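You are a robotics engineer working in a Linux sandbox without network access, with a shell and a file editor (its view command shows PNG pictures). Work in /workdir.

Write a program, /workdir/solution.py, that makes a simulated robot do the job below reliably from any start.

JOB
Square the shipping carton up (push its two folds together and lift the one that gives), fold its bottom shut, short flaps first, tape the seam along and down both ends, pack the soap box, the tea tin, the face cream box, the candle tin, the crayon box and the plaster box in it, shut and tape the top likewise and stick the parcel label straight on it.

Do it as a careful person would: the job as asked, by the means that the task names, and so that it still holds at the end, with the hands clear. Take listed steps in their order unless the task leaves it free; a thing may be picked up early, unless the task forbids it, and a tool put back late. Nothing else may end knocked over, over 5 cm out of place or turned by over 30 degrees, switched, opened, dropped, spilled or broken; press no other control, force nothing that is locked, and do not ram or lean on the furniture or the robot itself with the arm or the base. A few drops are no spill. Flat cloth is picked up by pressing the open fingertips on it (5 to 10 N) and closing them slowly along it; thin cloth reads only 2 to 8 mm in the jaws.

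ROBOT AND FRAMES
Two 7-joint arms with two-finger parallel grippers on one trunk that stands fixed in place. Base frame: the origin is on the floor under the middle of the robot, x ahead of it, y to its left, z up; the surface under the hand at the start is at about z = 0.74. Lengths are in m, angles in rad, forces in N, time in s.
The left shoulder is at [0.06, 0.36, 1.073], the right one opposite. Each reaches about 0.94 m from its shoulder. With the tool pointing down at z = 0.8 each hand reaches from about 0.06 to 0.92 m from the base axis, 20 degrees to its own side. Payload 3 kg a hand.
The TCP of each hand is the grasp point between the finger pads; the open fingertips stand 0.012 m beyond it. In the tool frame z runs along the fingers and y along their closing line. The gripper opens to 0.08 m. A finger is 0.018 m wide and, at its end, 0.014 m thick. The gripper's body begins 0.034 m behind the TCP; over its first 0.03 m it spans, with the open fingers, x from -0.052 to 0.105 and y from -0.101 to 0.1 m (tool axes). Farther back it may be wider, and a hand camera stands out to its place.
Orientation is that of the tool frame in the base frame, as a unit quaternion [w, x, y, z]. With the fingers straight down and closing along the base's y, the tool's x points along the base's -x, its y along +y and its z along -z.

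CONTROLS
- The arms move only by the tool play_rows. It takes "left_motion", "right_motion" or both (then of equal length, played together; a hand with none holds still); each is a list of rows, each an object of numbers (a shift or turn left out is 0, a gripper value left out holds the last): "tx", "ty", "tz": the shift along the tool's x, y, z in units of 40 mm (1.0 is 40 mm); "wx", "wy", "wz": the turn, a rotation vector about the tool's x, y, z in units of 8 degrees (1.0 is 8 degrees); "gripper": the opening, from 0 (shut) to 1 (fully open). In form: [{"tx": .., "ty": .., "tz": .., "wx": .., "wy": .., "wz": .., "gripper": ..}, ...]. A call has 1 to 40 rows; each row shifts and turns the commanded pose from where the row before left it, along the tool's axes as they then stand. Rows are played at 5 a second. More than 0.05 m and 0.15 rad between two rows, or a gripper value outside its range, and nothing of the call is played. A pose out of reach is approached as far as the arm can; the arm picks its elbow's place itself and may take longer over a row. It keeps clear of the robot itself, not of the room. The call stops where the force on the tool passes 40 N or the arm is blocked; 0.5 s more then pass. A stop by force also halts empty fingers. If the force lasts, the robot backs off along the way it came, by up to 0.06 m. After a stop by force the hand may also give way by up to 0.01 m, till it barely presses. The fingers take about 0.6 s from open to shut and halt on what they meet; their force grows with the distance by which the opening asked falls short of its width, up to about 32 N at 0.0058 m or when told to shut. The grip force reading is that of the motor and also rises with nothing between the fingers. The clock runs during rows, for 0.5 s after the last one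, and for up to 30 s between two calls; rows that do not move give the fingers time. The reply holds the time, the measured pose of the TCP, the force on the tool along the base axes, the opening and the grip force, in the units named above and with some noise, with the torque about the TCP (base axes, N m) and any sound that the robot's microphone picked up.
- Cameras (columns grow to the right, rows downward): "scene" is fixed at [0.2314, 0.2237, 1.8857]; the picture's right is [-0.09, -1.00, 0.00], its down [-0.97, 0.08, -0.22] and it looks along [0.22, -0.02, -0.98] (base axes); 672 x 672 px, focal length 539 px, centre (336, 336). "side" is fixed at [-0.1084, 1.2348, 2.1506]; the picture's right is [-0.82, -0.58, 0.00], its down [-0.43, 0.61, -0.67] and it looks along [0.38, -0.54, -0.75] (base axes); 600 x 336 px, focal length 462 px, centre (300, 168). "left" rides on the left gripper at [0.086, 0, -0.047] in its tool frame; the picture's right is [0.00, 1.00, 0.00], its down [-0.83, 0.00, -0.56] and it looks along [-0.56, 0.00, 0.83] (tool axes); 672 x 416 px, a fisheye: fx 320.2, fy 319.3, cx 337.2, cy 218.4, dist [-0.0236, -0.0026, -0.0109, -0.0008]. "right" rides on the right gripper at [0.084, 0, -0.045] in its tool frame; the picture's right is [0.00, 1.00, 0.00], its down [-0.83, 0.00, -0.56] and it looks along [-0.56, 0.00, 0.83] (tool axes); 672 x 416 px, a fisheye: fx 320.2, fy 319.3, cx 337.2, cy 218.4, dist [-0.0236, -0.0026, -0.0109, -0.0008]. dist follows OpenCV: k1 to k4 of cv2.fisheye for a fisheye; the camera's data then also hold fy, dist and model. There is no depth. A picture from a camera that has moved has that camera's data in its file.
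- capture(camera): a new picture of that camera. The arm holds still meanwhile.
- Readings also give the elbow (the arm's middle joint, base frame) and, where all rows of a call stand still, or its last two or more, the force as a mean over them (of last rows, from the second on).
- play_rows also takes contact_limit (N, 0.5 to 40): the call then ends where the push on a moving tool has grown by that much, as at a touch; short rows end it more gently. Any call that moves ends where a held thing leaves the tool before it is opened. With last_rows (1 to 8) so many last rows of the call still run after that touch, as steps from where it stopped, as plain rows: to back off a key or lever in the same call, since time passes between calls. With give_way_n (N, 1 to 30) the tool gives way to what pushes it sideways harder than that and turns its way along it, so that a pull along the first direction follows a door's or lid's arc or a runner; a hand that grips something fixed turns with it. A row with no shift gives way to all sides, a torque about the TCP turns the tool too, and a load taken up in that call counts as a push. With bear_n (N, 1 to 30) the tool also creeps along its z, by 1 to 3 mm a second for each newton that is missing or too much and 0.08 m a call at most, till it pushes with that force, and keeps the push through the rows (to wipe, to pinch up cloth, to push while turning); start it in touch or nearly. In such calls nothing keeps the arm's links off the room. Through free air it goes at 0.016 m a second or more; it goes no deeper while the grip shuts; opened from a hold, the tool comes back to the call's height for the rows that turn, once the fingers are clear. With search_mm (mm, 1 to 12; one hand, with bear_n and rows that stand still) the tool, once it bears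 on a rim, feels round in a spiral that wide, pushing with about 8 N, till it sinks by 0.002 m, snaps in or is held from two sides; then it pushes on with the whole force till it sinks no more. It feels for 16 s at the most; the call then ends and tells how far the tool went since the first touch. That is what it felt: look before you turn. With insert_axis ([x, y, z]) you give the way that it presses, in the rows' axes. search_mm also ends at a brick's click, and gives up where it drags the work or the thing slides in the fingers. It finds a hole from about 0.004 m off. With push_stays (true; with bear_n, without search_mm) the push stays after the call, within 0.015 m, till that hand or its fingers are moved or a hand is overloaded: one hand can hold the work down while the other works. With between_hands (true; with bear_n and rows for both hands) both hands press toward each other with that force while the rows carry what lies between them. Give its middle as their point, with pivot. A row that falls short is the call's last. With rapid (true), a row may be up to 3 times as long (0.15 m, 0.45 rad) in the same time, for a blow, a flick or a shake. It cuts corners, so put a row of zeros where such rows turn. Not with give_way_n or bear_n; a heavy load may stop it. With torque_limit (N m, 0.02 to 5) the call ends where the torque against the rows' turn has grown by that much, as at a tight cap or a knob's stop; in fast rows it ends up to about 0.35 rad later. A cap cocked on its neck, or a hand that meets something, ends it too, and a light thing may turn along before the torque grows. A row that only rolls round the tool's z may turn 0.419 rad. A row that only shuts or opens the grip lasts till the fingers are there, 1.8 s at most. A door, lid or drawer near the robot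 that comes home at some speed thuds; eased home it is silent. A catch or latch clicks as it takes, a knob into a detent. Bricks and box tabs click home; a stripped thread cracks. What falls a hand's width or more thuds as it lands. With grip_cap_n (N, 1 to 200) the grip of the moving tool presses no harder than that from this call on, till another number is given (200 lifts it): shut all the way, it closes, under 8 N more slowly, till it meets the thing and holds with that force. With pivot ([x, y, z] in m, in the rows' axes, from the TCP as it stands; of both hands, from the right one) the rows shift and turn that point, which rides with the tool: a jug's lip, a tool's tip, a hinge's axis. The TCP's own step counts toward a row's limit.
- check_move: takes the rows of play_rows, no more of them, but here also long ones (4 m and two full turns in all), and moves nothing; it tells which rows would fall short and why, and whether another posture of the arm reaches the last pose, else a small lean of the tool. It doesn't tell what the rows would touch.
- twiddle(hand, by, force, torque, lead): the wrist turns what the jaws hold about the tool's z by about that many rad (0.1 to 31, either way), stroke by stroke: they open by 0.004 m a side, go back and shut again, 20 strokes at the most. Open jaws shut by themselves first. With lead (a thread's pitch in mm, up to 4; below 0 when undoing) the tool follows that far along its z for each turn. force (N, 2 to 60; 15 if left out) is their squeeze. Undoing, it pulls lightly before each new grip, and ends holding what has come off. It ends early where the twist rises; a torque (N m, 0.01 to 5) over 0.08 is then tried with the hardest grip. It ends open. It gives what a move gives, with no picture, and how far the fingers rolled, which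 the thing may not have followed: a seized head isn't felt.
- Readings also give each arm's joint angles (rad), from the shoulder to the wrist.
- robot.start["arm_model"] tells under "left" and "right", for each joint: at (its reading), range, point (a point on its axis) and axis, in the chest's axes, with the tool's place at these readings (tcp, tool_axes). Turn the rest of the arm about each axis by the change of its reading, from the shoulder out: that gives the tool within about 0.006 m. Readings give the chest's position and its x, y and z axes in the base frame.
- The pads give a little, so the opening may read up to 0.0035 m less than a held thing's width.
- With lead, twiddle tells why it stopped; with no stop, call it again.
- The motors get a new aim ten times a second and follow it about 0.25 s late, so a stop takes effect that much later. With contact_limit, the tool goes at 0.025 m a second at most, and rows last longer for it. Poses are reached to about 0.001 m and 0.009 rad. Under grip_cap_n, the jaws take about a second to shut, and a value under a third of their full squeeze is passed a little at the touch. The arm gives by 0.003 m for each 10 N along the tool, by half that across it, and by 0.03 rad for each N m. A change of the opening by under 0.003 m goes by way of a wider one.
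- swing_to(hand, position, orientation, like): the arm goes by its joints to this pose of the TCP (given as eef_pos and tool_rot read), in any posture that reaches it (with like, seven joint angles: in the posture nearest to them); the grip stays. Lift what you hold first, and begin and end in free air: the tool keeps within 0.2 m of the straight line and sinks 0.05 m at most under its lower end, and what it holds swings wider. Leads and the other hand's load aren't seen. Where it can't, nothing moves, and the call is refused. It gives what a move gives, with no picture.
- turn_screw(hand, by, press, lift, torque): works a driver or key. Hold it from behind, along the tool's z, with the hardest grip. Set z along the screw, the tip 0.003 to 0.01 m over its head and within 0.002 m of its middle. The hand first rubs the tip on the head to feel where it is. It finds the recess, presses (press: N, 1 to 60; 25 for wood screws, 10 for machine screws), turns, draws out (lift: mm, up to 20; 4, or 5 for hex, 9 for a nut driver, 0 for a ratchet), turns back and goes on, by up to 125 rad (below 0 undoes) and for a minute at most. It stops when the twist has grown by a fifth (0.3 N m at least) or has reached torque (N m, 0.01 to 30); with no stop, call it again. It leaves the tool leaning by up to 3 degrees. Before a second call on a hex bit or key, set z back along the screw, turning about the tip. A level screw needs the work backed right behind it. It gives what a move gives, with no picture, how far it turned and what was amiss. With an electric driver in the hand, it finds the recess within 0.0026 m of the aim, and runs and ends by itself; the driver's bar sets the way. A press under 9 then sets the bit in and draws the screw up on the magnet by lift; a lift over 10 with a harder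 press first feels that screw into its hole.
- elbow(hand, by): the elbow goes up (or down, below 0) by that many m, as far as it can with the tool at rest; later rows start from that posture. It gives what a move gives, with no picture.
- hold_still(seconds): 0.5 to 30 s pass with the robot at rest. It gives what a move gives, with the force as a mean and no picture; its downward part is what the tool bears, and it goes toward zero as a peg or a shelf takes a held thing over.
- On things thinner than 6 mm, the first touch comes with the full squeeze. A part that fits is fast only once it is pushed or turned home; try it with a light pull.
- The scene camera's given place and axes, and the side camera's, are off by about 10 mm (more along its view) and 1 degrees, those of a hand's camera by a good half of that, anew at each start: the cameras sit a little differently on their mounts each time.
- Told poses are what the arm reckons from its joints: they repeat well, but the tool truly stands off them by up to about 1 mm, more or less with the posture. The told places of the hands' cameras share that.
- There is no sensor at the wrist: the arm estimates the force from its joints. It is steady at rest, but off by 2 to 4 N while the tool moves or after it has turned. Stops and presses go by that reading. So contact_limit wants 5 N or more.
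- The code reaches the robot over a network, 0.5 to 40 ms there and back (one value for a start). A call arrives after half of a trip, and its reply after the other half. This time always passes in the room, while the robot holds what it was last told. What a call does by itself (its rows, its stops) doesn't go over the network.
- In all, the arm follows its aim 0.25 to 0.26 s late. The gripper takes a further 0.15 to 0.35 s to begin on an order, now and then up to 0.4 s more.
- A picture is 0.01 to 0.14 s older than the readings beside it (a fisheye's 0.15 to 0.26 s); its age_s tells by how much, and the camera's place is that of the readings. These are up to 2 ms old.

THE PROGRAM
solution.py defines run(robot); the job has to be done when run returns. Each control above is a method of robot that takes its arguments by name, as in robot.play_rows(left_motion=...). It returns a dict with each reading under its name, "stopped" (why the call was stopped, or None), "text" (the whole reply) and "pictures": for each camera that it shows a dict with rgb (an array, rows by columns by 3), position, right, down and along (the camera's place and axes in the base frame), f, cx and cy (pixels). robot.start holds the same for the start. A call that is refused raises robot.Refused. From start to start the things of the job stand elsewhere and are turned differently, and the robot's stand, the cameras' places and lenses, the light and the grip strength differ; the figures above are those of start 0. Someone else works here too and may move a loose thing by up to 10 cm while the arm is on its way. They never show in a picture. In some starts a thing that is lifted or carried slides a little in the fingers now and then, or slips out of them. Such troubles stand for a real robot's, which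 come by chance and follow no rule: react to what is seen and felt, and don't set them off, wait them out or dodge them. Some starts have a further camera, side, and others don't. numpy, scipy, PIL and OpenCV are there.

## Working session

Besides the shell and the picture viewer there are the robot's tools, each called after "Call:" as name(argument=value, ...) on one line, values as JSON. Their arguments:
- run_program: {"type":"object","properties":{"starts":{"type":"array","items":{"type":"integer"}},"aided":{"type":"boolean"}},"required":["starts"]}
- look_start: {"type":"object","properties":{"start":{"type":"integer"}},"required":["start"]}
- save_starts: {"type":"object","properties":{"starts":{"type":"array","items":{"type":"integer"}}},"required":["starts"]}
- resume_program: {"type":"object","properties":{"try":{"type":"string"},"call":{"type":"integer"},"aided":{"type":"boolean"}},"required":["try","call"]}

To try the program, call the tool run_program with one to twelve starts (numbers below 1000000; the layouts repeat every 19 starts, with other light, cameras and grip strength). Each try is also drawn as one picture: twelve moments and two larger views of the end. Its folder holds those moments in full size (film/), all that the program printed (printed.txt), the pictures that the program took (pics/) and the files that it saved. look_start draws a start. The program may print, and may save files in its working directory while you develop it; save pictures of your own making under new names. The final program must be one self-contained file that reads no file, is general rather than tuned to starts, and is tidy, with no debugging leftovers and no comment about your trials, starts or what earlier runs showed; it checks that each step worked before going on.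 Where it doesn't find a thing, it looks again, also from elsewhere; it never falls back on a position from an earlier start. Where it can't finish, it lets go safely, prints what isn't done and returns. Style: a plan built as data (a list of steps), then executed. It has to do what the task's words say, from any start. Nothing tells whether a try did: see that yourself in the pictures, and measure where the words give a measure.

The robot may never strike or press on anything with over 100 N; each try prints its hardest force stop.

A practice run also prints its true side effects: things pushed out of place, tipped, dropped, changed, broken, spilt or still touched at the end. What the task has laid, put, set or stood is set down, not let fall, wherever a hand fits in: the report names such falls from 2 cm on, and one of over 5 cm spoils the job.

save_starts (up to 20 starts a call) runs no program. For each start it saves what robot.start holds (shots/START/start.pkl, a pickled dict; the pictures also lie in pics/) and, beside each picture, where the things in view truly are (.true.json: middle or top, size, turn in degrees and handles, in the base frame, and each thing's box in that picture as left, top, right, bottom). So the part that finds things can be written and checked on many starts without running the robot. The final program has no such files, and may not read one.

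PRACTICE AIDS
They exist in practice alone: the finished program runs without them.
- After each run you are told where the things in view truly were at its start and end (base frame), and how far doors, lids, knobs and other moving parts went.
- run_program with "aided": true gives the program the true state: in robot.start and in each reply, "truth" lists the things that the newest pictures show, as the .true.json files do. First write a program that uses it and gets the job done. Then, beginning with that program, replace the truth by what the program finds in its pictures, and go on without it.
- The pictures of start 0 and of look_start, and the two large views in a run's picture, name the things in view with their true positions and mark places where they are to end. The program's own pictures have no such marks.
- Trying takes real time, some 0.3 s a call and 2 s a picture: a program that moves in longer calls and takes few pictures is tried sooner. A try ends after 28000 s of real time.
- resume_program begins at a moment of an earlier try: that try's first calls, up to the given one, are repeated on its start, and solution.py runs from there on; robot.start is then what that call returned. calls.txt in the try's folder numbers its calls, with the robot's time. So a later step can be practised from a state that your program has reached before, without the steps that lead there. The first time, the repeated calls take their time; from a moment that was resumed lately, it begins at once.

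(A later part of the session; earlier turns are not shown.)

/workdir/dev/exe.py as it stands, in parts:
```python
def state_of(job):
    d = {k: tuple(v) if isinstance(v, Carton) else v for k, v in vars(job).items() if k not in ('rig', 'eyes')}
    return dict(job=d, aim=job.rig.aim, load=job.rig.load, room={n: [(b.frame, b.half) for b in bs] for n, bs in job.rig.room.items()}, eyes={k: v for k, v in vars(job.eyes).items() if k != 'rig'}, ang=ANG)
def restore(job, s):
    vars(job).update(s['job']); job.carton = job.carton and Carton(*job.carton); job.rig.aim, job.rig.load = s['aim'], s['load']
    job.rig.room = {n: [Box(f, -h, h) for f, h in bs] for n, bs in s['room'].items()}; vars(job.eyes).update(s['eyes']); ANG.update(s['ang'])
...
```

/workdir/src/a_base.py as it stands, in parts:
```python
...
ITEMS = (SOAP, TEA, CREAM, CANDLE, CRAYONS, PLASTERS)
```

```bash
cd /workdir; cat src/g_poses.py; sed -n 1,260p src/h_job.py
```

```text
# ---------------------------------------------------------------------------- the hands' poses
# Each is given in the frame of the thing worked on; side is -1 or 1 along the axis in question.


def fingertip(point, facing, x=0.0, y=0.0):
    """The pose that has the spot (x, y) of the plane through the fingertips' ends at point."""
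    return pose(point) @ facing @ shift(-x, -y, -TIP)


def drag_pose(hand, flat):
    """In the base frame: a hand that leans to its own side, with its fingertips on the flat carton."""
    own, point = (1, (-0.03, 0, 0.011)) if hand == "left" else (-1, (0.19, 0, FLAT_TOP))
    return fingertip(apply(flat, point), turn(X, -15 * own) @ axes(-Z, own * Y), x=FINGER_WIDTH / 2)


def stop_pose(press):
    """The left hand, with the edges of its fingertips against the lower layer of the left fold."""
    return fingertip((press - LENGTH / 2, 0, 0.0028), turn(Y, -10) @ DOWN, x=-FINGER_WIDTH / 2)


def raise_pose(angle, under, press=None):
    """The right hand, when the short walls stand at angle.

    The outer finger pushes and lifts the right fold, with its tip this far under the crease;
    the inner fingertip bears on the top once that is over 0.0104.  On the way up the left wall
    meets the left hand's body, which shifts the carton to the right.
    """
    slide = np.interp(angle, (55, 90), (0, 0.021))
    if press is None:
        press = np.interp(angle, (2, 8, 20, 40, 88, 100), (0.004, 0.011, 0.009, 0.005, 0.005, 0.002))
    beyond = max(CARD * sin(angle) - 0.001, 0) * (under > CARD) - under * min(cos(angle), 0) / sin(angle)
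    point = (LENGTH / 2 + slide + WIDTH * cos(angle) + beyond - press, 0, CARD + WIDTH * sin(angle) - under)
    return fingertip(point, turn(Y, 10) @ axes(-Z, -Y), y=-OPEN / 2)


def squeeze_pose(side, half, swing):
    """Open fingertips on a wall; both hands swing about the x axis to tumble the carton."""
    facing = turn(X, swing) @ turn(Y, 40 * side) @ axes(-Z, side * X)
    return fingertip(side * half * X, facing, x=-FINGER_WIDTH / 2)


def flap_point(flaps, side, angle, radius, outside=0.0):
    """A point on the middle line of a flap that is folded inward by angle."""
    out = side * flaps.out
    return (out * (flaps.hinge - radius * sin(angle) + outside * cos(angle))
            + Z * (flaps.height + radius * cos(angle) + outside * sin(angle)))


def nudge_point(flaps, side, angle, radius):
    """Where the tip of an upright finger is that holds a flap at angle from outside."""
    if angle >= 0:
        return flap_point(flaps, side, angle, radius, CARD / 2)
    return flap_point(flaps, side, angle, flaps.length, CARD / 2) - (flaps.length - radius) * Z


def bend_pose(hand, flaps, side, angle, inward):
    """An open hand whose inner finger folds a flap inward, or draws it outward.

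    At a short flap it leans to its own side, and turns its camera clear of the long flap there.
    """
    own = 1 if hand == "left" else -1
    facing = turn(X, -18 * own) @ turn(Z, -8 * own * side) @ axes(-Z, own * Y) if flaps is SHORT else DOWN
    if inward:
        point = nudge_point(flaps, side, angle, np.interp(angle, (0, 60, 90, 135), (0.058, 0.04, 0.032, 0.036)))
        finger = OPEN / 2 + np.interp(angle, (85, 100), (FINGER, 0))
    else:
        point, finger = flap_point(flaps, side, angle, 0.055, -CARD / 2), OPEN / 2
    return fingertip(point, facing, y=-side * math.copysign(finger, facing[:3, 1] @ flaps.out))


def pin_pose():
    """The left hand, leaning away, with a finger on the end of each short flap."""
    return fingertip((0, -0.01, -0.002), turn(X, -35) @ axes(-Z, -Y), x=-FINGER_WIDTH / 2)


def push_pose(angle):
    """The shut right hand, leaning, on the edge and at last on the face of the right long flap."""
    lower = -0.005 if angle <= 45 else 0.012
    return fingertip(flap_point(LONG, -1, angle, 0.079 - lower, CARD / 2) + 0.078 * X,
                     turn(X, 45 - 0.6 * min(angle, 0)) @ axes(-Z, X), y=lower)


def hold_pose(angle):
    """The open left hand folds the left long flap with one finger, and ends with one on each flap."""
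    finger = np.interp(angle, (75, 90), (0.03, 0.03 + FINGER / 2))
    radius = np.interp(angle, (0, 60), (0.062, 0.05))
    return fingertip(nudge_point(LONG, 1, angle, radius) - 0.06 * X, DOWN, y=finger)


def brace_pose():
    """The left hand, leaning away, on the far flap beside the tape's track."""
    return fingertip((0, 0.072, CARD / 2), turn(X, -40) @ axes(-Z, Y), x=FINGER_WIDTH / 2)


GUN_GRIP, GUN_SAG = shift(0.04, 0, -0.016) @ DOWN, 3
GUN_BALLS = np.array(beads((-0.045, 0, 0), (0.06, 0, 0), 0.02) + beads((0.18, -0.01, 0), ROLLER, 0.026)
                     + [(*point, 0.028) for point in disc(ROLL * (1, 1, 0), 0.03)[::6]])


def gun_pose(x, z, lean, wring=0):
    """The right hand when the gun's roller is at (x, 0, z) and it leans toward -x, the way it runs.

    Wringing the hand further than the gun can follow presses the roller on a wall.
    """
    gun = shift(x, 0, z) @ turn(Y, -lean) @ axes(-Y, -Z) @ pose(-ROLLER)
    return gun @ GUN_GRIP @ turn(Z, -wring) @ turn(Y, -GUN_SAG)


def gun_track(*stations):
    return np.array([gun_pose(*station) for station in stations])


TAPE_APPROACH = gun_track((0.150, 0.04, -22), (0.146, -0.03, -29), (0.142, -0.042, -34))
TAPE_CLIMB = gun_track((0.134, -0.042, -35, -4), (0.134, -0.012, -32, -8), (0.134, 0, -22, -9),
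                       (0.131, 0.009, -8, -9), (0.120, 0.011, 0, -7), (0.10, 0.010, -2, -4))
TAPE_FAR_HALF = gun_track((0.08, 0.009, -8, -2), (0.05, 0.009, -17, -1), (0.02, 0.009, -25))
TAPE_NEAR_HALF = gun_track(*((0.02 - 0.147 * k, 0.010, 72 * k - 25) for k in sweep(0.08, 1, 0.08)))
TAPE_CORNER = gun_track(*((-0.134 - beyond, 0.002, 49) for beyond in sweep(0, 0.02, 0.005)))
TAPE_DESCENT = gun_track((-0.135, -0.003, 55, 4), (-0.135, -0.056, 55, 13))
TAPE_CUT = gun_track((-0.135, -0.056, 45, 13), (-0.138, -0.053, 37, 13), (-0.140, -0.050, 32, 13))
TAPE_LEAVE = gun_track((-0.16, -0.05, 32, 9), (-0.165, 0.04, 22, 6))
TAPE_TRACK = np.concatenate([TAPE_APPROACH, TAPE_CLIMB, TAPE_FAR_HALF, TAPE_NEAR_HALF,
                             TAPE_CORNER[:2], TAPE_DESCENT, TAPE_CUT, TAPE_LEAVE])


def look_pose(target, bearing, slope, distance):
    """The hand whose camera faces along bearing and slope, and has the target above its fingers."""
    facing = turn(Z, bearing) @ turn(Y, slope - 64) @ DOWN
    eye = target - distance * vec(cos(bearing) * cos(slope), sin(bearing) * cos(slope), -sin(slope))
    return pose(eye) @ facing @ shift(-0.085, 0, 0.046)


def item_pose(item, x, z, lean=0):
    """The left hand over an item's line in the carton: x and lean toward its end, z above the floor.

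    The hand fills the carton's length, so it keeps near the middle, and is pitched so that its
    camera clears the left wall.
    """
    across, pitch = (0.030, 26) if item.side > 0 else (-0.029, -3)
    return (shift(x * item.row, across, FLOOR - UPRIGHT_RIM + z) @ turn(Y, -lean * item.row)
            @ turn(X, pitch) @ axes(-Z, Y))


# ---------------------------------------------------------------------------- the job

# Where the left and right hand look over the table from: x, y, z, yaw, pitch, roll.
ROUND = (((0.42, 0.45, 1.12, 0, 0, 0), (0.42, -0.12, 1.12, 0, 0, 0)),
         ((0.50, 0.50, 1.08, 0, 40, 0), (0.52, 0.05, 1.08, 0, 32, 0)),
         ((0.50, 0.62, 1.08, -20, 15, -30), (0.50, -0.10, 1.10, -45, 10, -25)),
         ((0.50, 0.32, 1.10, 45, 10, 25), (0.52, -0.28, 1.06, 0, 40, 0)),
         ((0.52, 0.20, 1.10, -30, 25, 0), (0.45, -0.20, 1.10, 30, 15, 15)))
SQUEEZE = 0.0085


def hands_at(*poses):
    return np.concatenate([placed(tool, hand_balls()) for tool in poses])


def border_balls(corners):
    return np.pad(outline(corners, 0.025)[:, 0], ((0, 0), (0, 1)))


class Job:
    """The steps of the job, and what is known of the things."""

    def __init__(self, robot):
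        self.rig = Rig(robot)
        self.eyes = Eyes(self.rig)
        self.table = self.tray = self.leaflet = self.gun = self.label = self.flat = self.carton = None
        self.gun_home, self.items, self.put_down = None, {}, None

    # ------------------------------------------------------------------------ looking

    def survey(self):
        """Looks over the table, and again from elsewhere while something is missing."""
        views = []
        for aside in ((0, 0, 0), (0.03, 0.07, -0.03), (-0.04, -0.04, 0.05)):
            for stations in ROUND:
                self.rig.reach(*(pose(vec(x, y, z) + aside) @ turn(X, roll) @ turn(Z, yaw) @ turn(Y, pitch) @ DOWN
                                 for x, y, z, yaw, pitch, roll in stations))
                views += self.eyes.take()
            missing = self.take_stock(self.eyes.calibrate(views))
            if not missing:
                return
        raise Trouble("not found: " + ", ".join(missing))

    def take_stock(self, views):
        """Finds everything in these views; returns the names of what is not there."""
        top = TopView(views, TABLE + 0.005)
        self.table, self.leaflet = find_table(top), find_leaflet(top)
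        area = table_area(self.table)
        self.flat, self.gun, self.label = (find(views, **area) for find in (find_flat, find_gun, find_label))
        self.items = {item: find_item(item, views, **area) for item in ITEMS}
        things = {"leaflet": self.leaflet, "carton": self.flat, "tape gun": self.gun, "label": self.label,
                  **{item.name: place for item, place in self.items.items()}}
        missing = [name for name, place in things.items() if place is None]
        if not missing:
            self.tray = find_tray(views, self.items.values())
            self.rig.room = {**furniture(self.table), "tray": tray_boxes(self.tray), "gun": gun_boxes(self.gun),
                             "leaflet": leaflet_boxes(self.leaflet), "feeder": feeder_boxes(self.label),
                             "items": item_boxes(self.items)}
        return missing

    def locate(self, name, find, near, *hands):
        """Finds a thing from where these hands are or, failing that, from elsewhere."""
        found = find(self.eyes.snap(*hands))
        for bearing, slope in ((45, 60), (75, 50), (30, 40)):
            if found is None:
                for hand in hands:
                    self.rig.reach(**{hand: look_pose(near[:3, 3], -own_side(hand) * bearing, slope, 0.42)})
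                found = find(self.eyes.snap(*hands))
        if found is None:
            raise Trouble(f"the {name} is not to be seen")
        return found

    def expect(self, carton):
        self.carton, self.rig.room["carton"] = carton, carton.boxes()

    def watch(self, hand, distance=0.36):
        return look_pose(apply(self.carton.frame, (0, 0, -0.03)), -60 if hand == "left" else 60, 45, distance)

    def locate_carton(self, *hands):
        self.expect(self.locate("carton", lambda views: find_carton(views, self.carton), self.carton.frame, *hands))
        return self.carton

    def see_carton(self):
        self.rig.reach(*map(self.watch, HANDS))
        return self.locate_carton(*HANDS)

    def let_go(self):
        """After a trouble: puts down what is held and takes the hands clear."""
        put_down, self.put_down = self.put_down, None
        if put_down:
            put_down()
        self.rig.load = dict.fromkeys(HANDS, NO_BALLS)
        for hand in HANDS:
            self.rig.jaws(hand, self.rig.opening(hand) + 0.01)
            self.rig.rise(hand, by=np.clip(TABLE + 0.31 - self.rig.aim[hand][2, 3], 0, 0.22), speed=0.1)

    # ------------------------------------------------------------------------ choosing places

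    def free_spot(self, balls, near, yaws, inset, extra=lambda spot: 0):
        """A frame on the table, close to the given one, at which the balls are clear of everything."""
        edge, others = self.table[0, 3], self.rig.boxes(but=("table", "carton", "shelf", "stand"))
        places = np.array(list(itertools.product(max(edge + inset, 0.45) + np.arange(0, 0.13, 0.01),
                                                 near[1, 3] + np.arange(-0.2, 0.201, 0.01), [TABLE], [0])))
        spots = []
        for yaw in yaws:
            gaps = clearance(placed(turn(Z, yaw), balls) + places[:, None], others)
            costs = (norm(places[:, :2] - near[:2, 3], axis=1) + abs(wrap(yaw - yaw_of(near))) / 400
                     + 15 * np.maximum(0.008 - gaps, 0) + 2 * np.maximum(0.025 - gaps, 0))
            spots += [(costs[k], level(*places[k, :3], yaw)) for k in np.argsort(costs)[:5]]
        return min(spots, key=lambda spot: spot[0] + extra(spot[1]))[1]

    def work_spot(self):
        """Where the right arm can run the tape gun over the carton from end to end."""
        shoulder, others = self.rig.arms["right"].shoulder, self.rig.boxes(but=("table", "carton", "stand"))
        walls = border_balls(oblong(-0.125, -0.09, 0.125, 0.09, 0.015))
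        hand = hands_at(*lifted(TAPE_TRACK[:12], UPRIGHT_RIM - TABLE))

        def cost(spot):
            return (abs(norm(spot[:2, 3] - shoulder[:2]) - 0.635) + abs(spot[1, 3] - 0.06) / 3
                    + 2 * max(self.table[0, 3] + 0.115 - spot[0, 3], 0)
                    + 10 * max(0.01 - clearance(placed(spot, hand), self.rig.room["leaflet"]), 0)
                    + 10 * max(0.045 - clearance(placed(spot, walls), others), 0))

        return min((level(*shoulder[:2], TABLE, bearing) @ shift(distance) @ turn(Z, -47)
                    for distance in (0.62, 0.635, 0.65) for bearing in range(28, 62)), key=cost)

    # ------------------------------------------------------------------------ setting the carton up

    def see_flat(self):
        middle = self.flat @ shift(WIDTH / 2)
        self.flat = self.locate("flat carton", lambda views: find_flat(views, **around(middle, 0.36)), middle, *HANDS)
        return self.flat

    def lay_out(self):
        """Slides the flat carton to where both hands have room at its folds."""
        rig = self.rig
        border = border_balls(oblong(-0.122, -0.138, 0.292, 0.138, 0.01))
        needed = np.concatenate([border, hands_at(stop_pose(-0.01), raise_pose(2, 0, -0.01))])
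        middle = shift(WIDTH / 2)

        def scraping(spot):
            way = [placed(between(self.flat @ middle, spot, share) @ inv(middle), border) for share in sweep(0, 1, 0.1)]
            gaps = clearance(np.array(way), rig.boxes(but=("table", "carton", "stand")))
            overhang = self.table[0, 3] - apply(spot, (-0.205, -0.07, 0))[0]
            return 15 * max(min(gaps[0], 0.012) - gaps.min(), overhang, 0) + (yaw_of(spot) + 90) ** 2 / 4000

        spot = self.free_spot(placed(inv(middle), needed), self.flat @ middle, range(-110, -64, 5), 0.12, scraping)

        def hands(*stations):
            return {hand: [lifted(drag_pose(hand, between(self.flat @ middle, spot, share) @ inv(middle)), z)
                           for share, z in stations] for hand in HANDS}

        rig.reach(**hands((0, 0.2)), jaws=dict.fromkeys(HANDS, 0.004))
        self.see_flat()
        slide = [(share, -0.004) for share in sweep(0, 1, 1 / (1 + apart(self.flat, spot)[1] // 10))]
        rig.reach(**hands((0, 0.012), *slide))
        rig.go(**hands(slide[0]), speed=0.025)
        rig.go(**hands(*slide), speed=0.05)
        rig.rise(*HANDS)
        self.flat = spot @ inv(middle)

    def square(self):
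        """Pushes the folds together, lifts the right one, and bends the creases past square."""
        rig = self.rig
        rig.reach(self.flat @ shift(0.03, 0, 0.22) @ stop_pose(0), self.flat @ shift(-0.02, -0.05, 0.22) @ raise_pose(2, 0),
                  jaws={"left": 0.03, "right": OPEN})
        flat = self.see_flat()

        def arc(start, end):
            return [flat @ raise_pose(a, np.interp(a, (20, 80, 92), (0.007, 0.0104, 0.0135))) for a in sweep(start, end, 5)]

        left, right = flat @ stop_pose(-0.01), flat @ raise_pose(2, 0.0005, -0.01)
        rig.reach([lifted(left, 0.03), left], [lifted(right, 0.03), right, *arc(8, 135)])
        rig.go(lifted(left, 0.005), right, speed=0.08)
        rig.go([left, flat @ stop_pose(0.008)], [right, flat @ raise_pose(2, 0.0005)], speed=0.02)
        rig.go(right=[flat @ raise_pose(a, 0.0005) for a in (5, 8, 12, 16, 20, 25, 30, 35, 40)], speed=0.04)
        rig.wait(1)
        rig.go(right=[flat @ raise_pose(*a) for a in ((30, 0.001, -0.002), (20, 0.003, -0.008), (12, 0.007, -0.012))]
               + arc(12, 90), speed=0.08)
        rig.go(left=[flat @ shift(-x, 0, z) @ stop_pose(0) for x, z in ((0.02, 0.02), (0.05, 0.1), (0.06, 0.21))])
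        rig.go(right=arc(95, 135), speed=0.08)
        rig.wait(4)
        rig.go(right=arc(130, 85) + [flat @ shift(0.02, 0, 0.05) @ raise_pose(85, 0)], speed=0.12)
        self.expect(Carton(flat @ shift(0.0475, -HEIGHT / 2, LONG.hinge + CARD / 2) @ turn(X, 90), 0, (0,) * 4, (0,) * 4))
        if abs(self.see_carton().skew) > 12:
            raise Trouble("the carton is not square")

    def tumble(self, start, end, half, first, last):
        """Both hands squeeze the carton, lift it, and roll it by swinging from the first angle to the last.

        start and end are level frames midway between the hands, with x toward the right hand.
        """
        rig = self.rig

        def hands(*stations):
            return {hand: [frame @ squeeze_pose(side, half + gap, angle) for frame, gap, angle in stations]
                    for hand, side in zip(HANDS, (-1, 1))}

        high = [lifted(frame, TABLE + 0.21 - frame[2, 3]) for frame in (start, end)]
        carry = [(between(*high, share), -SQUEEZE, first + (last - first) * share) for share in sweep(0, 1, 1 / 12)]
        rig.reach(**hands((lifted(start, 0.04), 0.04, first), (start, 0, first), *carry, (end, 0.02, last)),
                  jaws=dict.fromkeys(HANDS, 0.03))
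        rig.go(**hands((start, 0.012, first)), speed=0.15)
        rig.go(**hands((start, -SQUEEZE, first)), speed=0.03)
        rig.go(**hands(*carry, (lifted(end, 0.012), -SQUEEZE, last)), speed=0.2)
        rig.go(**hands((end, -SQUEEZE, last), (end, 0.006, last)), speed=0.04)
        rig.go(**hands((lifted(end, 0.01), 0.025, last), (lifted(end, 0.06), 0.05, last)))
        self.expect(self.carton._replace(frame=end @ turn(X, last - first) @ inv(start) @ self.carton.frame))

    def tumbling_spot(self, half, *grips):
        """Room to turn the carton, and for the hands at these heights and angles."""
        hands = [shift(z=z) @ squeeze_pose(side, half + 0.02, angle) for z, angle in grips for side in (-1, 1)]
        return self.free_spot(np.concatenate([hands_at(*hands), beads((0, 0, 0.01), (0, 0, 0.27), 0.15)]),
                              level(*self.work_spot()[:3, 3], -90), range(-105, -69, 5), 0.11)

    def upturn(self):
        """Stands the carton on its top flaps."""
        half, height = LENGTH / 2 + CARD, LONG.length + HEIGHT / 2 + 0.001
        start = level(*apply(self.carton.frame, (0, 0, -HEIGHT / 2)), yaw_of(self.carton.frame))
        self.tumble(start, lifted(self.tumbling_spot(half, (height, -60)), height), half, 30, -60)
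        # Named this way round, it will be turned clockwise, so that its dragging flaps keep it square.
        self.expect(self.carton._replace(frame=self.carton.frame @ turn(Z, 180)))
        self.see_carton()

    def bring(self):
        """Draws the carton to the work spot by its right flap."""
        rig, spot = self.rig, self.work_spot()
        for _ in range(4):
            frame = self.carton.frame
            goal = lifted(spot, frame[2, 3] - TABLE)
            distance, angle = apart(frame, goal)
            if distance < 0.012 and angle < 3:
                return
            point = flap_point(LONG, -1, self.carton.upper[2], 0.07)
            path = rig.easiest("right", [[between(frame, goal, share) @ pose(point) @ axes(-Z, way * X)
                                          for share in sweep(0, 1, 8 / max(angle, 8))] for way in (-1, 1)])
            rig.reach(right=[lifted(path[0], 0.04), *path], jaws={"right": 0.04})
            rig.go(right=path[0], speed=0.12)
            rig.jaws("right", 0)
            rig.go(right=[lifted(tool, 0.004) for tool in path], speed=0.1)
            rig.jaws("right", 0.04)
            rig.rise("right")
            self.expect(self.carton._replace(frame=goal))
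            self.see_carton()
        raise Trouble("the carton does not follow to the work spot")

    def turn_upright(self):
        """Two quarter turns, end over end."""
        half, on_end, upright = WIDTH / 2 + CARD, LENGTH / 2 + CARD + 0.001, 0.075
        spot = self.tumbling_spot(half, (on_end + 0.015, -62), (upright, 28))
        self.tumble(self.carton.frame @ shift(z=-0.04) @ turn(Z, -90), lifted(spot, on_end), half, -60, 30)
        frame = self.see_carton().frame
        start = level(*apply(frame, (0.015, 0, -upright)), yaw_of(frame @ turn(Z, -90)))
        self.tumble(start, lifted(spot, upright + CARD), half, -62, 28)
        self.expect(Carton(self.carton.frame @ shift(z=-HEIGHT) @ turn(Y, 180), 0, (0,) * 4, (90,) * 4))
        self.see_carton()

    # ------------------------------------------------------------------------ flaps
```

```bash
cd /workdir; sed -n 260,520p src/h_job.py; cat dev/aid.py dev/wrap.py
```

```text
    # ------------------------------------------------------------------------ flaps

    def bend(self, flaps, angle, sway=0.0):
        """Creases a pair of flaps to this angle, from which they spring about half way back.

        Swaying to and fro on the table lets a carton that is out of square give way to them.
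        """
        rig, carton, inward, paths = self.rig, self.carton, angle >= 0, {}
        far_hand = "right" if flaps is SHORT and apply(carton.frame, 0.2 * X)[1] < 0.03 else "left"
        upper = list(carton.upper)
        for hand in HANDS:
            side = 1 if hand == far_hand else -1
            k = flaps.first + (side > 0)
            arc = [carton.frame @ bend_pose(hand, flaps, side, a, inward)
                   for a in np.linspace(upper[k], angle, 31 if sway else abs(angle) // 12 + 4)]
            beside = pose(carton.frame[:3, :3] @ flaps.out * side * (0.016 if inward else -0.012)) @ arc[0]
            back = [arc[round(share * (len(arc) - 1))] for share in (0.85, 0.7, 0.5)]
            arc = [pose(carton.frame[:3, 1] * sway * sin(60 * n) * (n > 6)) @ tool for n, tool in enumerate(arc)]
            paths[hand] = [lifted(beside, 0.045), beside, *arc], [*back, lifted(back[-1], 0.08)]
            upper[k] = (upper[k] + angle) / 2
        rig.reach(**{hand: there for hand, (there, _) in paths.items()}, jaws=dict.fromkeys(HANDS, OPEN))
        rig.go(**{hand: there[1:] for hand, (there, _) in paths.items()}, speed=0.12)
        rig.wait(1)
        rig.go(**{hand: back for hand, (_, back) in paths.items()}, speed=0.15)
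        self.expect(carton._replace(upper=upper))
        self.see_carton()

    def fold_short(self, angle):
        self.bend(SHORT, angle, 0.011 if abs(self.carton.skew) > 1.5 else 0)
        if min(self.carton.upper[:2]) < 45:
            raise Trouble("a short flap is still open")

    def fold_long(self):
        """Pins the short flaps and folds the long ones over them; the left hand stays on these."""
        rig, frame = self.rig, self.carton.frame
        right, left = self.carton.upper[2:]
        pin = frame @ pin_pose()
        push = [frame @ push_pose(angle) for angle in sweep(right, 45, 8)]
        ready = push[0] @ shift(z=-0.018)
        flatten = [frame @ push_pose(angle) for angle in (52, 60, 70, 80, 94)]
        rig.reach([frame @ shift(0, -0.01, 0.11) @ pin_pose(), pin], [ready @ shift(z=-0.03), *push, *flatten],
                  jaws={"left": OPEN, "right": 0})
        rig.go([frame @ shift(0, -0.01, 0.03) @ pin_pose(), pin], ready, speed=0.1)
        rig.go(right=push, speed=0.08)
        rig.go(left=[frame @ shift(0, y, z) @ pin_pose() for y, z in ((0.01, 0.03), (0.03, 0.12))])
        rig.go(right=flatten, speed=0.08)
        self.expect(self.carton._replace(upper=(90, 90, 90, left)))
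        hold = [frame @ hold_pose(angle) for angle in sweep(left, 90, 10)]
        beside = hold[0] @ shift(0, 0.015)
        rig.reach(left=[lifted(beside, 0.05), *hold], jaws={"left": 0.06})
        rig.go(left=[beside, *hold], speed=0.1)
        rig.go(left=lifted(hold[-1], -0.005), speed=0.03)
        rig.go(right=frame @ shift(0.01, -0.05, 0.07) @ push_pose(92))
        self.expect(self.carton._replace(upper=(90,) * 4))
        rig.reach(right=look_pose(apply(frame, (0.03, 0, -0.02)), yaw_of(frame) + 85, 42, 0.36))
        if min(self.locate_carton("right").upper) < 90:
            raise Trouble("a long flap is still open")

    # ------------------------------------------------------------------------ taping

    def slide_gun(self, goal):
        """Slides the gun on the table with the fingertips, so that the hand's body stays high."""
        rig = self.rig
        start, end = (lifted(gun @ GUN_GRIP, 0.035) for gun in (self.gun, goal))
        rig.reach(right=[lifted(start, 0.035), start, end], jaws={"right": 0.045})
        rig.go(right=start, speed=0.08)
        rig.jaws("right", 0)
        rig.go(right=end, speed=0.05)
        rig.jaws("right", 0.045)
        self.gun, rig.room["gun"] = goal, gun_boxes(goal)

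    def take_gun(self):
        rig = self.rig
        rig.reach(right=self.gun @ shift(0.03, 0, 0.17) @ GUN_GRIP, jaws={"right": 0.045})
        self.gun = self.gun_home = self.locate(
            "tape gun", lambda views: find_gun(views, **table_area(self.table)), self.gun, "right")
        others = rig.boxes(but=("table", "gun"))

        def cramped(gun):
            gap = clearance(placed(gun @ GUN_GRIP, hand_balls(0.045)), others)
            return 10 * max(0.008 - gap, 0) + apart(gun, self.gun)[0]

        free = min((self.gun @ shift(-back) for back in sweep(0, 0.04, 0.01)), key=cramped)
        if apart(free, self.gun)[0] > 0.005:
            self.slide_gun(free)
        grip = self.gun @ GUN_GRIP
        rig.reach(right=[lifted(grip, 0.05), grip])
        rig.go(right=lifted(grip, 0.005), speed=0.1)
        rig.go(right=grip, speed=0.025)
        if not 0.017 < rig.jaws("right", 0) < 0.026:
            raise Trouble("the tape gun is not in the hand")
        rig.room["gun"], rig.load["right"] = [], placed(inv(GUN_GRIP), GUN_BALLS)
        rig.rise("right", by=0.08)

    def tape(self):
        """Runs the gun up the far end, along the seam and down the near end, and cuts the tape there."""
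        rig, frame = self.rig, self.carton.frame
        find_gun_held(self.eyes.snap("right"), rig.tool("right"))
        rig.reach(right=frame @ TAPE_TRACK)
        find_gun_held(self.eyes.snap("right"), rig.tool("right"))
        rig.go(right=frame @ TAPE_APPROACH, speed=0.1)
        rig.heard.clear()
        rig.go(right=frame @ TAPE_CLIMB, speed=0.04, spin=25)
        rig.go(right=frame @ TAPE_FAR_HALF, speed=0.07)
        if rig.opening("right") > 0.026:
            raise Trouble("the tape gun has caught on the carton")
        brace = frame @ brace_pose()
        rig.rise("left", by=0.03, speed=0.1)
        rig.reach(left=[lifted(brace, 0.03), brace], jaws={"left": OPEN})
        rig.go(left=lifted(brace, 0.004), speed=0.08)
        rig.go(left=lifted(brace, -0.003), speed=0.018)
        rig.go(right=frame @ TAPE_NEAR_HALF, speed=0.15)
        for beyond in frame @ TAPE_CORNER:
            rig.go(right=beyond, speed=0.04)
            if rig.torque("right") @ frame[:3, 1] > -0.5:
                break
        rig.go(right=frame @ TAPE_DESCENT, speed=0.04, spin=18)
        rig.go(right=frame @ TAPE_CUT, speed=0.06, spin=18)
        rig.go(right=frame @ TAPE_LEAVE, speed=0.15)
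        rig.go(left=frame @ shift(0, 0.06, 0.08) @ brace_pose())
        if "rip" not in rig.heard or "snap" not in rig.heard:
            raise Trouble("the tape was not heard to run and part")

    def return_gun(self):
        rig, grip = self.rig, self.gun @ GUN_GRIP
        rig.reach(right=[lifted(grip, 0.06), grip])
        rig.go(right=lifted(grip, 0.015), speed=0.12)
        rig.go(right=lifted(grip, 0.001), speed=0.04)
        rig.jaws("right", 0.045)
        rig.room["gun"], rig.load["right"] = gun_boxes(self.gun), NO_BALLS
        rig.rise("right", by=0.07)
        if apart(self.gun, self.gun_home)[0] > 0.015:
            self.slide_gun(self.gun_home)
            rig.rise("right", by=0.04)
        self.see_carton()

    # ------------------------------------------------------------------------ packing

    def grips(self, item, place):
        """The ways to take an item that lies at place, so that it will stand level in the carton."""
        height, off = (item.size[2] - 0.008, -0.008) if item.side > 0 else (max(item.size[2] - 0.009, 0.015), 0.008)
        facing = pose(rotation=item_pose(item, 0, 0)[:3, :3])
        turns = range(0, 360, 15) if item.round else range(0, 360, 90) if item.side > 0 else (90, 270)
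        away = np.cross(unit((place[:3, 3] - self.rig.arms["left"].shoulder) * (1, 1, 0)), Z)
        for lean in (0, 6, 12):
            for angle in turns:
                grip = place @ turn(Z, angle) @ shift(0, off, height) @ facing
                yield lean, pose(grip[:3, 3], turn(away, lean)[:3, :3] @ grip[:3, :3])

    def best_grip(self, item):
        """The grip on the item that suits the arm and keeps clear of its neighbours, with a pose above it."""
        rig = self.rig
        rig.room["items"] = item_boxes({each: place for each, place in self.items.items() if each is not item})
        others, hand = rig.boxes(but=("tray", "table")), hand_balls(item.size[1] + 0.014)
        choices = list(self.grips(item, self.items[item]))
        costs = [lean / 150 + 20 * max(0.002 - clearance(placed(grip, hand), others), 0) for lean, grip in choices]
        return rig.easiest("left", [[lifted(grip, 0.09), grip] for _, grip in choices], costs)

    def pack(self, item):
        rig, (length, width, height) = self.rig, item.size
        rig.reach(self.best_grip(item), self.watch("right", 0.46), jaws={"left": width + 0.014})
        place = self.items[item] = self.locate(
            item.name, lambda views: find_item(item, views, **table_area(self.table)), self.items[item], "left")
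        over, grip = self.best_grip(item)
        rig.reach(left=[over, grip])
        rig.go(left=grip, speed=0.1)
        if abs(rig.jaws("left", 0) - width) > 0.006:
            raise Trouble(f"the {item.name} is not in the hand")
        spare = (length - width) / 2
        rig.load["left"] = placed(inv(grip) @ place, np.array(beads((-spare, 0, height / 2), (spare, 0, height / 2), 0.03)))
        rig.go(left=over)
        rig.reach(left=[self.carton.frame @ item_pose(item, *at) for at in ((0, 0.19), (0.026, 0.04, 12), (-0.019, 0.04, -5))])
        frame = self.locate_carton("right").frame
        held = grip[2, 3] - place[2, 3]
        down = [frame @ item_pose(item, *at) for at in ((0, 0.19), (0, held + 0.035), (0.026, held + 0.015, 12))]
        push = [frame @ item_pose(item, x, height + z, lean) for x, z, lean in
                ((0.02, 0.024, 10), (-0.019, 0.024, -5), (-0.019, 0, -5), (0.008, 0, 0))]
        rig.go(left=down, speed=0.15)
        rig.go(left=lifted(down[-1], -0.02), contact_limit=8)
        rig.jaws("left", width + 0.012)
        rig.load["left"] = NO_BALLS
        del self.items[item]
        if item.row:
            rig.go(left=push[0], speed=0.1)
            rig.go(left=push[1], speed=0.05, jaws={"left": 0})
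            rig.go(left=push[2:], speed=0.06)
            rig.jaws("left", OPEN)
        rig.go(left=[frame @ item_pose(item, 0, height + 0.025), down[0]], jaws={"left": width + 0.012})

    # ------------------------------------------------------------------------ labelling

    def stick_label(self):
        rig, frame = self.rig, self.carton.frame
        pinch = shift(-0.042, 0, 0.003) @ turn(Y, 50) @ shift(-0.013) @ axes(X, Y)
        rig.reach(right=look_pose(self.label[:3, 3], -45, 64, 0.22), jaws={"right": 0.036})
        self.label = self.locate("label", lambda views: find_label(views, **around(self.label, 0.2)), self.label, "right")
        grip = self.label @ pinch
        back = self.label @ shift(-0.04) @ pinch
        rig.reach(right=[lifted(back, 0.06), back, grip])
        rig.go(right=back)
        rig.go(right=grip, speed=0.08)
        rig.jaws("right", 0)
        rig.go(right=self.label @ shift(-0.07, 0, 0.07) @ pinch, speed=0.06)
        rig.load["right"] = np.array(beads((0, 0, 0.03), (0, 0, 0.09), 0.04))
        rig.rise("right")
        goal = frame @ shift(0, -0.045, CARD / 2)
        lay = [goal @ shift(0, 0, z) @ pinch for z in (0.14, 0.09, 0.016)]
        press = goal @ fingertip((0.04, 0, 0), turn(Y, 25) @ axes(-Z, X))
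        rig.reach(right=lay)
        find_label_held(self.eyes.snap(), rig.tool("right"))
        rig.go(right=lay[1:], speed=0.08)
        rig.reach(left=[lifted(press, 0.06), press], jaws={"left": 0.02})
        rig.go(left=lifted(press, 0.001), speed=0.06)
        rig.jaws("right", 0.006)
        rig.go(right=[goal @ shift(-0.03, 0, 0.03) @ pinch, goal @ shift(-0.08, 0, 0.1) @ pinch], speed=0.06)
        rig.load["right"] = NO_BALLS
        rig.reach(right=self.watch("right", 0.42))
        for y in (0, -0.025, 0.025):
            spot = goal @ fingertip((0, y, 0), axes(-Z, Y))
            rig.rise("left", by=0.015, jaws={"left": 0})
            rig.reach(left=[lifted(spot, 0.015), spot])
            rig.go(left=lifted(spot, -0.002), speed=0.025)
            rig.jaws("left", OPEN)
        rig.rise("left")
        self.see_carton()


Step = namedtuple("Step", "title action arguments", defaults=[()])


def shutting(part, depth):
    return [Step(f"fold the {part}'s short flaps", Job.fold_short, (depth,)),
            Step(f"fold the {part}'s long flaps", Job.fold_long),
            Step("take the tape gun", Job.take_gun),
            Step(f"tape the {part}", Job.tape),
            Step("put the tape gun back", Job.return_gun)]


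PLAN = [
    Step("find the things", Job.survey),
    Step("make room round the flat carton", Job.lay_out),
    Step("square the carton up", Job.square),
    Step("turn its bottom up", Job.upturn),
    Step("bring it into the tape gun's reach", Job.bring),
    *shutting("bottom", 128),
    Step("turn the carton upright", Job.turn_upright),
    Step("bring it into the tape gun's reach", Job.bring),
    Step("spread the top's short flaps", Job.bend, (SHORT, -92)),
    Step("spread the top's long flaps", Job.bend, (LONG, -92)),
    *(Step(f"pack the {item.name}", Job.pack, (item,)) for item in ITEMS),
    Step("set the top's short flaps upright", Job.bend, (SHORT, 30)),
    Step("set the top's long flaps upright", Job.bend, (LONG, 0)),
    *shutting("top", 120),
    Step("stick the label on", Job.stick_label),
]

# ---- truth in place of sight
SPY = None; JOB = None; SHOTS = []; USE = globals().get('USE', ())
def body_points(wall, ang):
    """name -> (centre, pivot) in the frame with the bottom's rim up"""
    c = Carton(pose(), 90 - wall, [ang.get(n + ' bottom flap', 0) for n in ('left', 'right', 'front', 'back')], [ang.get(n + ' top flap', 0) for n in ('left', 'right', 'front', 'back')])
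    names = [f'{s} {p}' for s in ('left', 'right', 'front', 'back') for p in ('wall', 'bottom flap', 'top flap')]
    return c, {n: (apply(f, (0, 0, l / 2)), f[:3, 3]) for n, (f, h, l) in zip(names, c.panels())}
ANG = {}
def true_carton(truth, guess=None, raw=False):
    T = {(n[16:] or 'front wall'): e for n, e in truth.items() if n.startswith('shipping carton') and 'inside' not in n}
    for n, e in T.items():
        if 'now' in e: ANG['wall' if 'wall' in n else n] = 180 - e['now'] if n == 'back wall' else e['now']
    c, P = body_points(ANG.get('wall', 90), ANG); a, b = [], []
    for n, e in T.items():
        a.append(P[n][0]); b.append(e['centre'])
        if 'flap' in n: a.append(P[n][1]); b.append(e['pivot'])
    a, b = np.array(a), np.array(b); R, rms = Rotation.align_vectors(b - b.mean(0), a - a.mean(0))
    c = c._replace(frame=pose(b.mean(0) - R.apply(a.mean(0)), R.as_matrix()))
    if c.frame[2, 2] < -.7 and not raw:
        c = Carton(c.frame @ shift(z=-HEIGHT) @ turn(Y, 180), -c.skew, [c.lower[k] for k in (1, 0, 2, 3)], [c.upper[k] for k in (1, 0, 2, 3)])
    return c
def true_flat(T):
    c = T.get('shipping carton inside')
    if 'shipping carton' in T: C = vec(*T['shipping carton']['centre'][:2]); yaw = T['shipping carton']['yaw']
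    elif c: yaw = c['yaw']; C = vec(*c['top'][:2]) + vec(-sin(yaw), cos(yaw)) * 0.0445
    else:
        k = true_carton(T); yaw = yaw_of(k.frame); C = apply(list(k.panels())[6][0], (0, 0, HEIGHT / 2))[:2]
    if 'shipping carton back wall' in T:
        e = vec(*T['shipping carton back wall']['pivot'][:2]) - C; yaw = math.degrees(math.atan2(e[1], e[0]))
    return level(*C, TABLE, yaw)
def true_gun(T):
    e = T['blue tape gun']; return level(*e['handles'][0][:2], GUN_HEIGHT, e['yaw'])
def true_label(T):
    e = T['parcel label']; return level(*e['centre'], wrap(e['yaw'] + 90, 180))
def true_items(T):
    return {i: level(*T[i.name]['centre'][:2], T[i.name]['foot_top_z'][0], T[i.name]['yaw']) for i in ITEMS if i.name in T}
def show_carton(c): return f"{xyyaw(c.frame if abs(c.frame[2, 0]) < .7 else c.frame @ turn(Z, -90))} sk {c.skew:.0f} {np.int32(np.round(c.upper))}"
def record(kind, views, *args):
    SHOTS.append(dict(kind=kind, step=STEP, views=[(v.hand, v.number, v.frame, v.balls) for v in views], wood=JOB.eyes.wood, args=[tuple(a) if isinstance(a, tuple) else a for a in args], truth=dict(SPY.truth), ang=dict(ANG)))
    pickle.dump(SHOTS, open('shots.pkl', 'wb'))
_view_init = View.__init__
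def _init(self, picture, hand, balls):
    _view_init(self, picture, hand, balls); self.number, self.balls = SPY.shots if SPY else 0, balls
View.__init__ = _init
REAL = {n: globals().get(n) for n in ('find_carton', 'find_flat', 'find_gun', 'find_label', 'find_item')}
def find_carton(views, guess):
    seen = REAL['find_carton'](views, guess)
    try:
        c = true_carton(SPY.truth)
        if np.trace(c.frame[:3, :2].T @ guess.frame[:3, :2]) < 0: c = Carton(c.frame @ turn(Z, 180), c.skew, *[[a[k] for k in (1, 0, 3, 2)] for a in c[2:]])
    except Exception: c = None
    record('carton', views, guess, c or guess)
    if seen is None: print('CARTON NOT SEEN; guess', show_carton(guess), 'truth', c and show_carton(c))
    else: print('CARTON', show_carton(seen), 'moved', (apart(seen.frame, guess.frame) * vec(1000, 1)).round(), *(['err', ((seen.frame - c.frame)[:2, 3] * 1000).round(), round(apart(seen.frame, c.frame)[1]), round(seen.skew - c.skew), round(np.abs(np.subtract(seen.upper, c.upper)).max())] if c else []))
    return seen
def compare(kind, true, views, *a, **k):
    try: f = true(SPY.truth)
    except Exception: f = None
    seen = REAL['find_' + kind](*a, views, **k); record(kind, views, k, *a)
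    print(kind.upper(), *[i.name[:4] for i in a], seen is not None and xyyaw(seen), *([] if f is None else ['truth', xyyaw(f)] if seen is None else ['err', ((seen - f)[:2, 3] * 1000).round(), round(wrap(yaw_of(seen) - yaw_of(f), 90))])); return seen
def find_flat(views, **k): return compare('flat', true_flat, views, **k)
def find_gun(views, **k): return compare('gun', true_gun, views, **k)
def find_label(views, **k): return compare('label', true_label, views, **k)
def find_item(item, views, **k): return compare('item', lambda T: true_items(T)[item], views, item, **k)
def find_gun_held(views, tool): record('held', views, tool)
def find_label_held(views, tool): record('heldlabel', views, tool)


# ============================================================ dev only
import builtins, pickle, time, traceback, base64, zlib
np.set_printoptions(suppress=True, linewidth=200, precision=4)
def print(*a, **k):
    with open('log.txt', 'a') as f: builtins.print(*a, file=f, **k)
def xyyaw(f): return f"({f[0,3]:.3f},{f[1,3]:.3f},{yaw_of(f):.0f})"
class Spy:
    """logs every call"""
    def __init__(self, robot, n=0):
        self._r, self.start, self.Refused = robot, robot.start, robot.Refused
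        self.truth = {e['name']: e for e in robot.start.get('truth') or []}; self.last = robot.start; self.n = n; self.shots = 0; self.was = {}
    def state(self, r):
        T = {n.replace('shipping carton', 'C'): e for n, e in self.truth.items()}; new = {}
        for n, e in sorted(T.items()):
            if 'now' in e and n not in ('C back wall', 'C right wall'): new[''.join(w[0] for w in n.split()[1:])] = (vec(e['now']), 1.5)
        if 'C' in T: new['C'] = (vec(*vec(*T['C']['centre']) * 1000, T['C']['yaw'], T['C']['tilt']), 1.5)
        for n, e in T.items():
            if n[0] != 'C' and 'centre' in e:
                p = vec(*e.get('handles', [e['centre']])[0]); held = False
                for h in HANDS:
                    w, x, y, z = r[h + '_tool_rot']; R = Rotation.from_quat([x, y, z, w]).inv(); d = R.apply(p - r[h + '_eef_pos'])
                    if norm(d) < .075 and r[h + '_gripper_force'] > 12: new[n[:6] + '@' + h[0]] = (np.r_[d * 1000, R.apply(vec(*e['centre']) - r[h + '_eef_pos'])[1:] * 1000 if 'gun' in n else []], 2.5); held = True
                if not held: new[n[:6]] = (vec(*p * 1000, e['yaw'], e['tilt']), 2.5)
        out = []
        for k, (v, tol) in new.items():
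            if k not in self.was and '@' not in k and k != 'C': self.was[k] = v
            elif k not in self.was or np.abs(self.was[k] - v).max() > tol: self.was[k] = v; out.append(k.replace(' ', '') + '=' + ','.join(f'{x:.0f}' for x in v))
        return ' '.join(out)
    def __getattr__(self, name):
        def call(**kw):
            r = getattr(self._r, name)(**kw); self.n += 1
            if r.get('truth'): self.truth = {e['name']: e for e in r['truth']}
            if name == 'capture': self.shots += 1; return r
            self.last = r
            hs = [h for h in HANDS if h + '_motion' in kw or kw.get('hand') == h] or HANDS
            rows = max([len(v) for k, v in kw.items() if k.endswith('_motion')] or [0])
            f = lambda v, n: ','.join(f'{x:.{n}f}' for x in v)
            print(f"  #{self.n} {name[:4]}{rows or ''} t={r['t']:.1f}", *[f"{h[0].upper()}({f(r[h + '_eef_pos'], 3)}) F({f(r[h + '_force'], 0)}) o{r[h + '_opening'] * 1000:.1f}{' M%.1f' % r[h + '_torque'][1] if .02 < r[h + '_opening'] < .029 else ''}" for h in hs], '|', self.state(r),
                  *[l for l in r['text'].split('\n') if l.startswith('heard')], ('STOP ' + r['stopped'][:110]) if r['stopped'] else '')
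            return r
        return call
def room_from(table, tray, leaflet, gun, label):
    return {"table": [Box(table, (0, 0.6, -0.1), (0.8, -TABLE_WIDTH, 0))], **furniture(table), "tray": tray_boxes(tray), "leaflet": leaflet_boxes(leaflet), "gun": gun_boxes(gun), "feeder": feeder_boxes(label)}
```

```bash
cd /workdir; python3 - <<'E'
s=open('dev/exe.py').read()
s=s.replace("""if k not in ('rig', 'eyes')}""","""if k not in ('rig', 'eyes', 'put_down')}
    d['items'] = {i.name: p for i, p in job.items.items()}""")
s=s.replace("""vars(job).update(s['job']);""","""vars(job).update(s['job']); job.items = {i: job.items[i.name] for i in ITEMS if i.name in job.items};""")
open('dev/exe.py','w').write(s)
E
ls runs | tail -9; for d in runs/051_*; do echo $d; grep -v '^  #' $d/log.txt | tr '\n' ';' | sed 's/ \+/ /g' | cut -c1-700; echo; done; ./build dev/wrap.py dev/aid.py dev/exe.py
```

```text
050_start12
051_start0
051_start1
051_start2
051_start3
051_start4
051_start6
051_start7
051_start8
runs/051_start0
== 0 find the things (call 0, cpu 0, 04:38:36);FLAT (0.476,0.235,-110) err [-1. -4.] 0;GUN (0.380,-0.187,3) err [-0. 1.] 0;LABEL (0.478,-0.321,-16) err [-1. -0.] 0;ITEM soap (0.539,0.598,8) err [-1. 1.] 0;ITEM tea (0.640,0.607,-15) err [-0. 1.] -40;ITEM face (0.738,0.615,1) err [-1. -1.] 0;ITEM cand (0.547,0.512,-15) err [-1. 1.] 15;ITEM cray (0.647,0.521,3) err [-1. -0.] 0;ITEM plas (0.747,0.530,8) err [-0. -0.] -1;

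runs/051_start1
== 0 find the things (call 0, cpu 0, 04:39:32);FLAT (0.385,0.181,-74) err [-0. 4.] 1;GUN (0.372,-0.195,6) err [1. 1.] 1;LABEL (0.493,-0.325,-1) err [-1. 0.] 0;ITEM soap (0.531,0.447,127) err [-0. -0.] 0;ITEM tea (0.475,0.529,-15) err [-0. -1.] 21;ITEM face (0.418,0.611,30) err [ 0. -1.] 0;ITEM cand (0.602,0.495,-15) err [ 0. -1.] -14;ITEM cray (0.545,0.578,122) err [ 0. -0.] 0;ITEM plas (0.488,0.661,129) err [-1. -0.] 1;

runs/051_start2
== 0 find the things (call 0, cpu 0, 04:38:35);FLAT (0.635,0.012,-84) err [0. 2.] 0;GUN (0.521,-0.372,-4) err [-1. -1.] 0;LABEL (0.623,-0.526,2) err [-2. -2.] 0;ITEM soap (0.481,0.233,100) err [-2. -1.] 0;ITEM tea (0.470,0.331,-15) err [-1. -2.] -42;ITEM face (0.458,0.431,2) err [-2. -1.] -1;ITEM cand (0.567,0.243,-15) err [-1. -1.] 13;ITEM cray (0.555,0.342,95) err [-2. -1.] 0;ITEM plas (0.543,0.442,101) err [-2. -0.] 0;

runs/051_start3
== 0 find the things (call 0, cpu 0, 04:39:38);FLAT (0.600,0.065,-82) err [1. 6.] 0;GUN (0.584,-0.330,11);LABEL (0.691,-0.479,10) err [-0. 1.] 0;ITEM soap (0.561,0.329,59) err [-0. 1.] 0;ITEM tea (0.617,0.411,-15) err [-0. 1.] -1;ITEM face (0.673,0.494,53) err [-1. 1.] 1;ITEM cand (0.633,0.281,-15) err [1. 2.] -36;ITEM cray (0.688,0.364,54) err [-0. 2.] 0;ITEM plas (0.745,0.446,59) err [-0. 1.] -1;

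runs/051_start4
== 0 find the things (call 0, cpu 0, 04:39:39);FLAT (0.606,0.173,-97) err [4. 5.] 0;GUN (0.568,-0.274,-1);LABEL (0.724,-0.429,11) err [2. 0.] 0;ITEM soap (0.667,0.490,10) err [2. 0.] -1;ITEM tea (0.767,0.505,-15) err [3. 1.] -43;ITEM face (0.865,0.517,3) err [ 2. -1.] -1;ITEM cand (0.679,0.405,-15) err [2. 0.] 12;ITEM cray (0.778,0.420,5) err [2. 1.] -1;ITEM plas (0.877,0.433,11) err [ 2. -0.] -1;

runs/051_start6
== 0 find the things (call 0, cpu 0, 04:39:34);FLAT (0.486,0.163,-90) err [3. 3.] 0;GUN (0.405,-0.241,-0) err [1. 1.] 0;LABEL (0.533,-0.380,0) err [1. 0.] 0;ITEM soap (0.447,0.472,40) err [ 1. -1.] 0;ITEM tea (0.527,0.533,-15) err [ 2. -1.] 17;ITEM face (0.606,0.593,32) err [ 2. -2.] -2;ITEM cand (0.499,0.404,-15) err [ 1. -1.] -18;ITEM cray (0.579,0.465,35) err [ 2. -1.] -1;ITEM plas (0.658,0.526,41) err [ 2. -1.] -1;

runs/051_start7
== 0 find the things (call 0, cpu 0, 04:38:35);FLAT (0.533,0.162,-74) err [2. 5.] 0;GUN (0.450,-0.219,1) err [1. 1.] 0;LABEL (0.610,-0.373,-12) err [-0. 1.] 0;ITEM soap (0.705,0.501,39) err [1. 2.] 0;ITEM tea (0.625,0.442,-15) err [2. 2.] 19;ITEM face (0.544,0.382,32) err [1. 1.] 0;ITEM cand (0.655,0.570,-15) err [2. 1.] -16;ITEM cray (0.574,0.512,34) err [1. 2.] 0;ITEM plas (0.493,0.452,40) err [1. 1.] 0;

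runs/051_start8
== 0 find the things (call 0, cpu 0, 04:38:33);FLAT (0.514,0.146,-85) err [2. 4.] 0;GUN (0.454,-0.235,2) err [1. 1.] 0;LABEL (0.590,-0.379,5) err [ 1. -1.] 0;ITEM soap (0.451,0.470,16) err [-0. 1.] -1;ITEM tea (0.548,0.494,-15) err [0. 1.] 41;ITEM face (0.645,0.517,10) err [-0. 1.] 0;ITEM cand (0.471,0.387,-15) err [0. 2.] 6;ITEM cray (0.568,0.410,11) err [0. 1.] -1;ITEM plas (0.666,0.434,17) err [1. 1.] -1;

1856 solution.py
```

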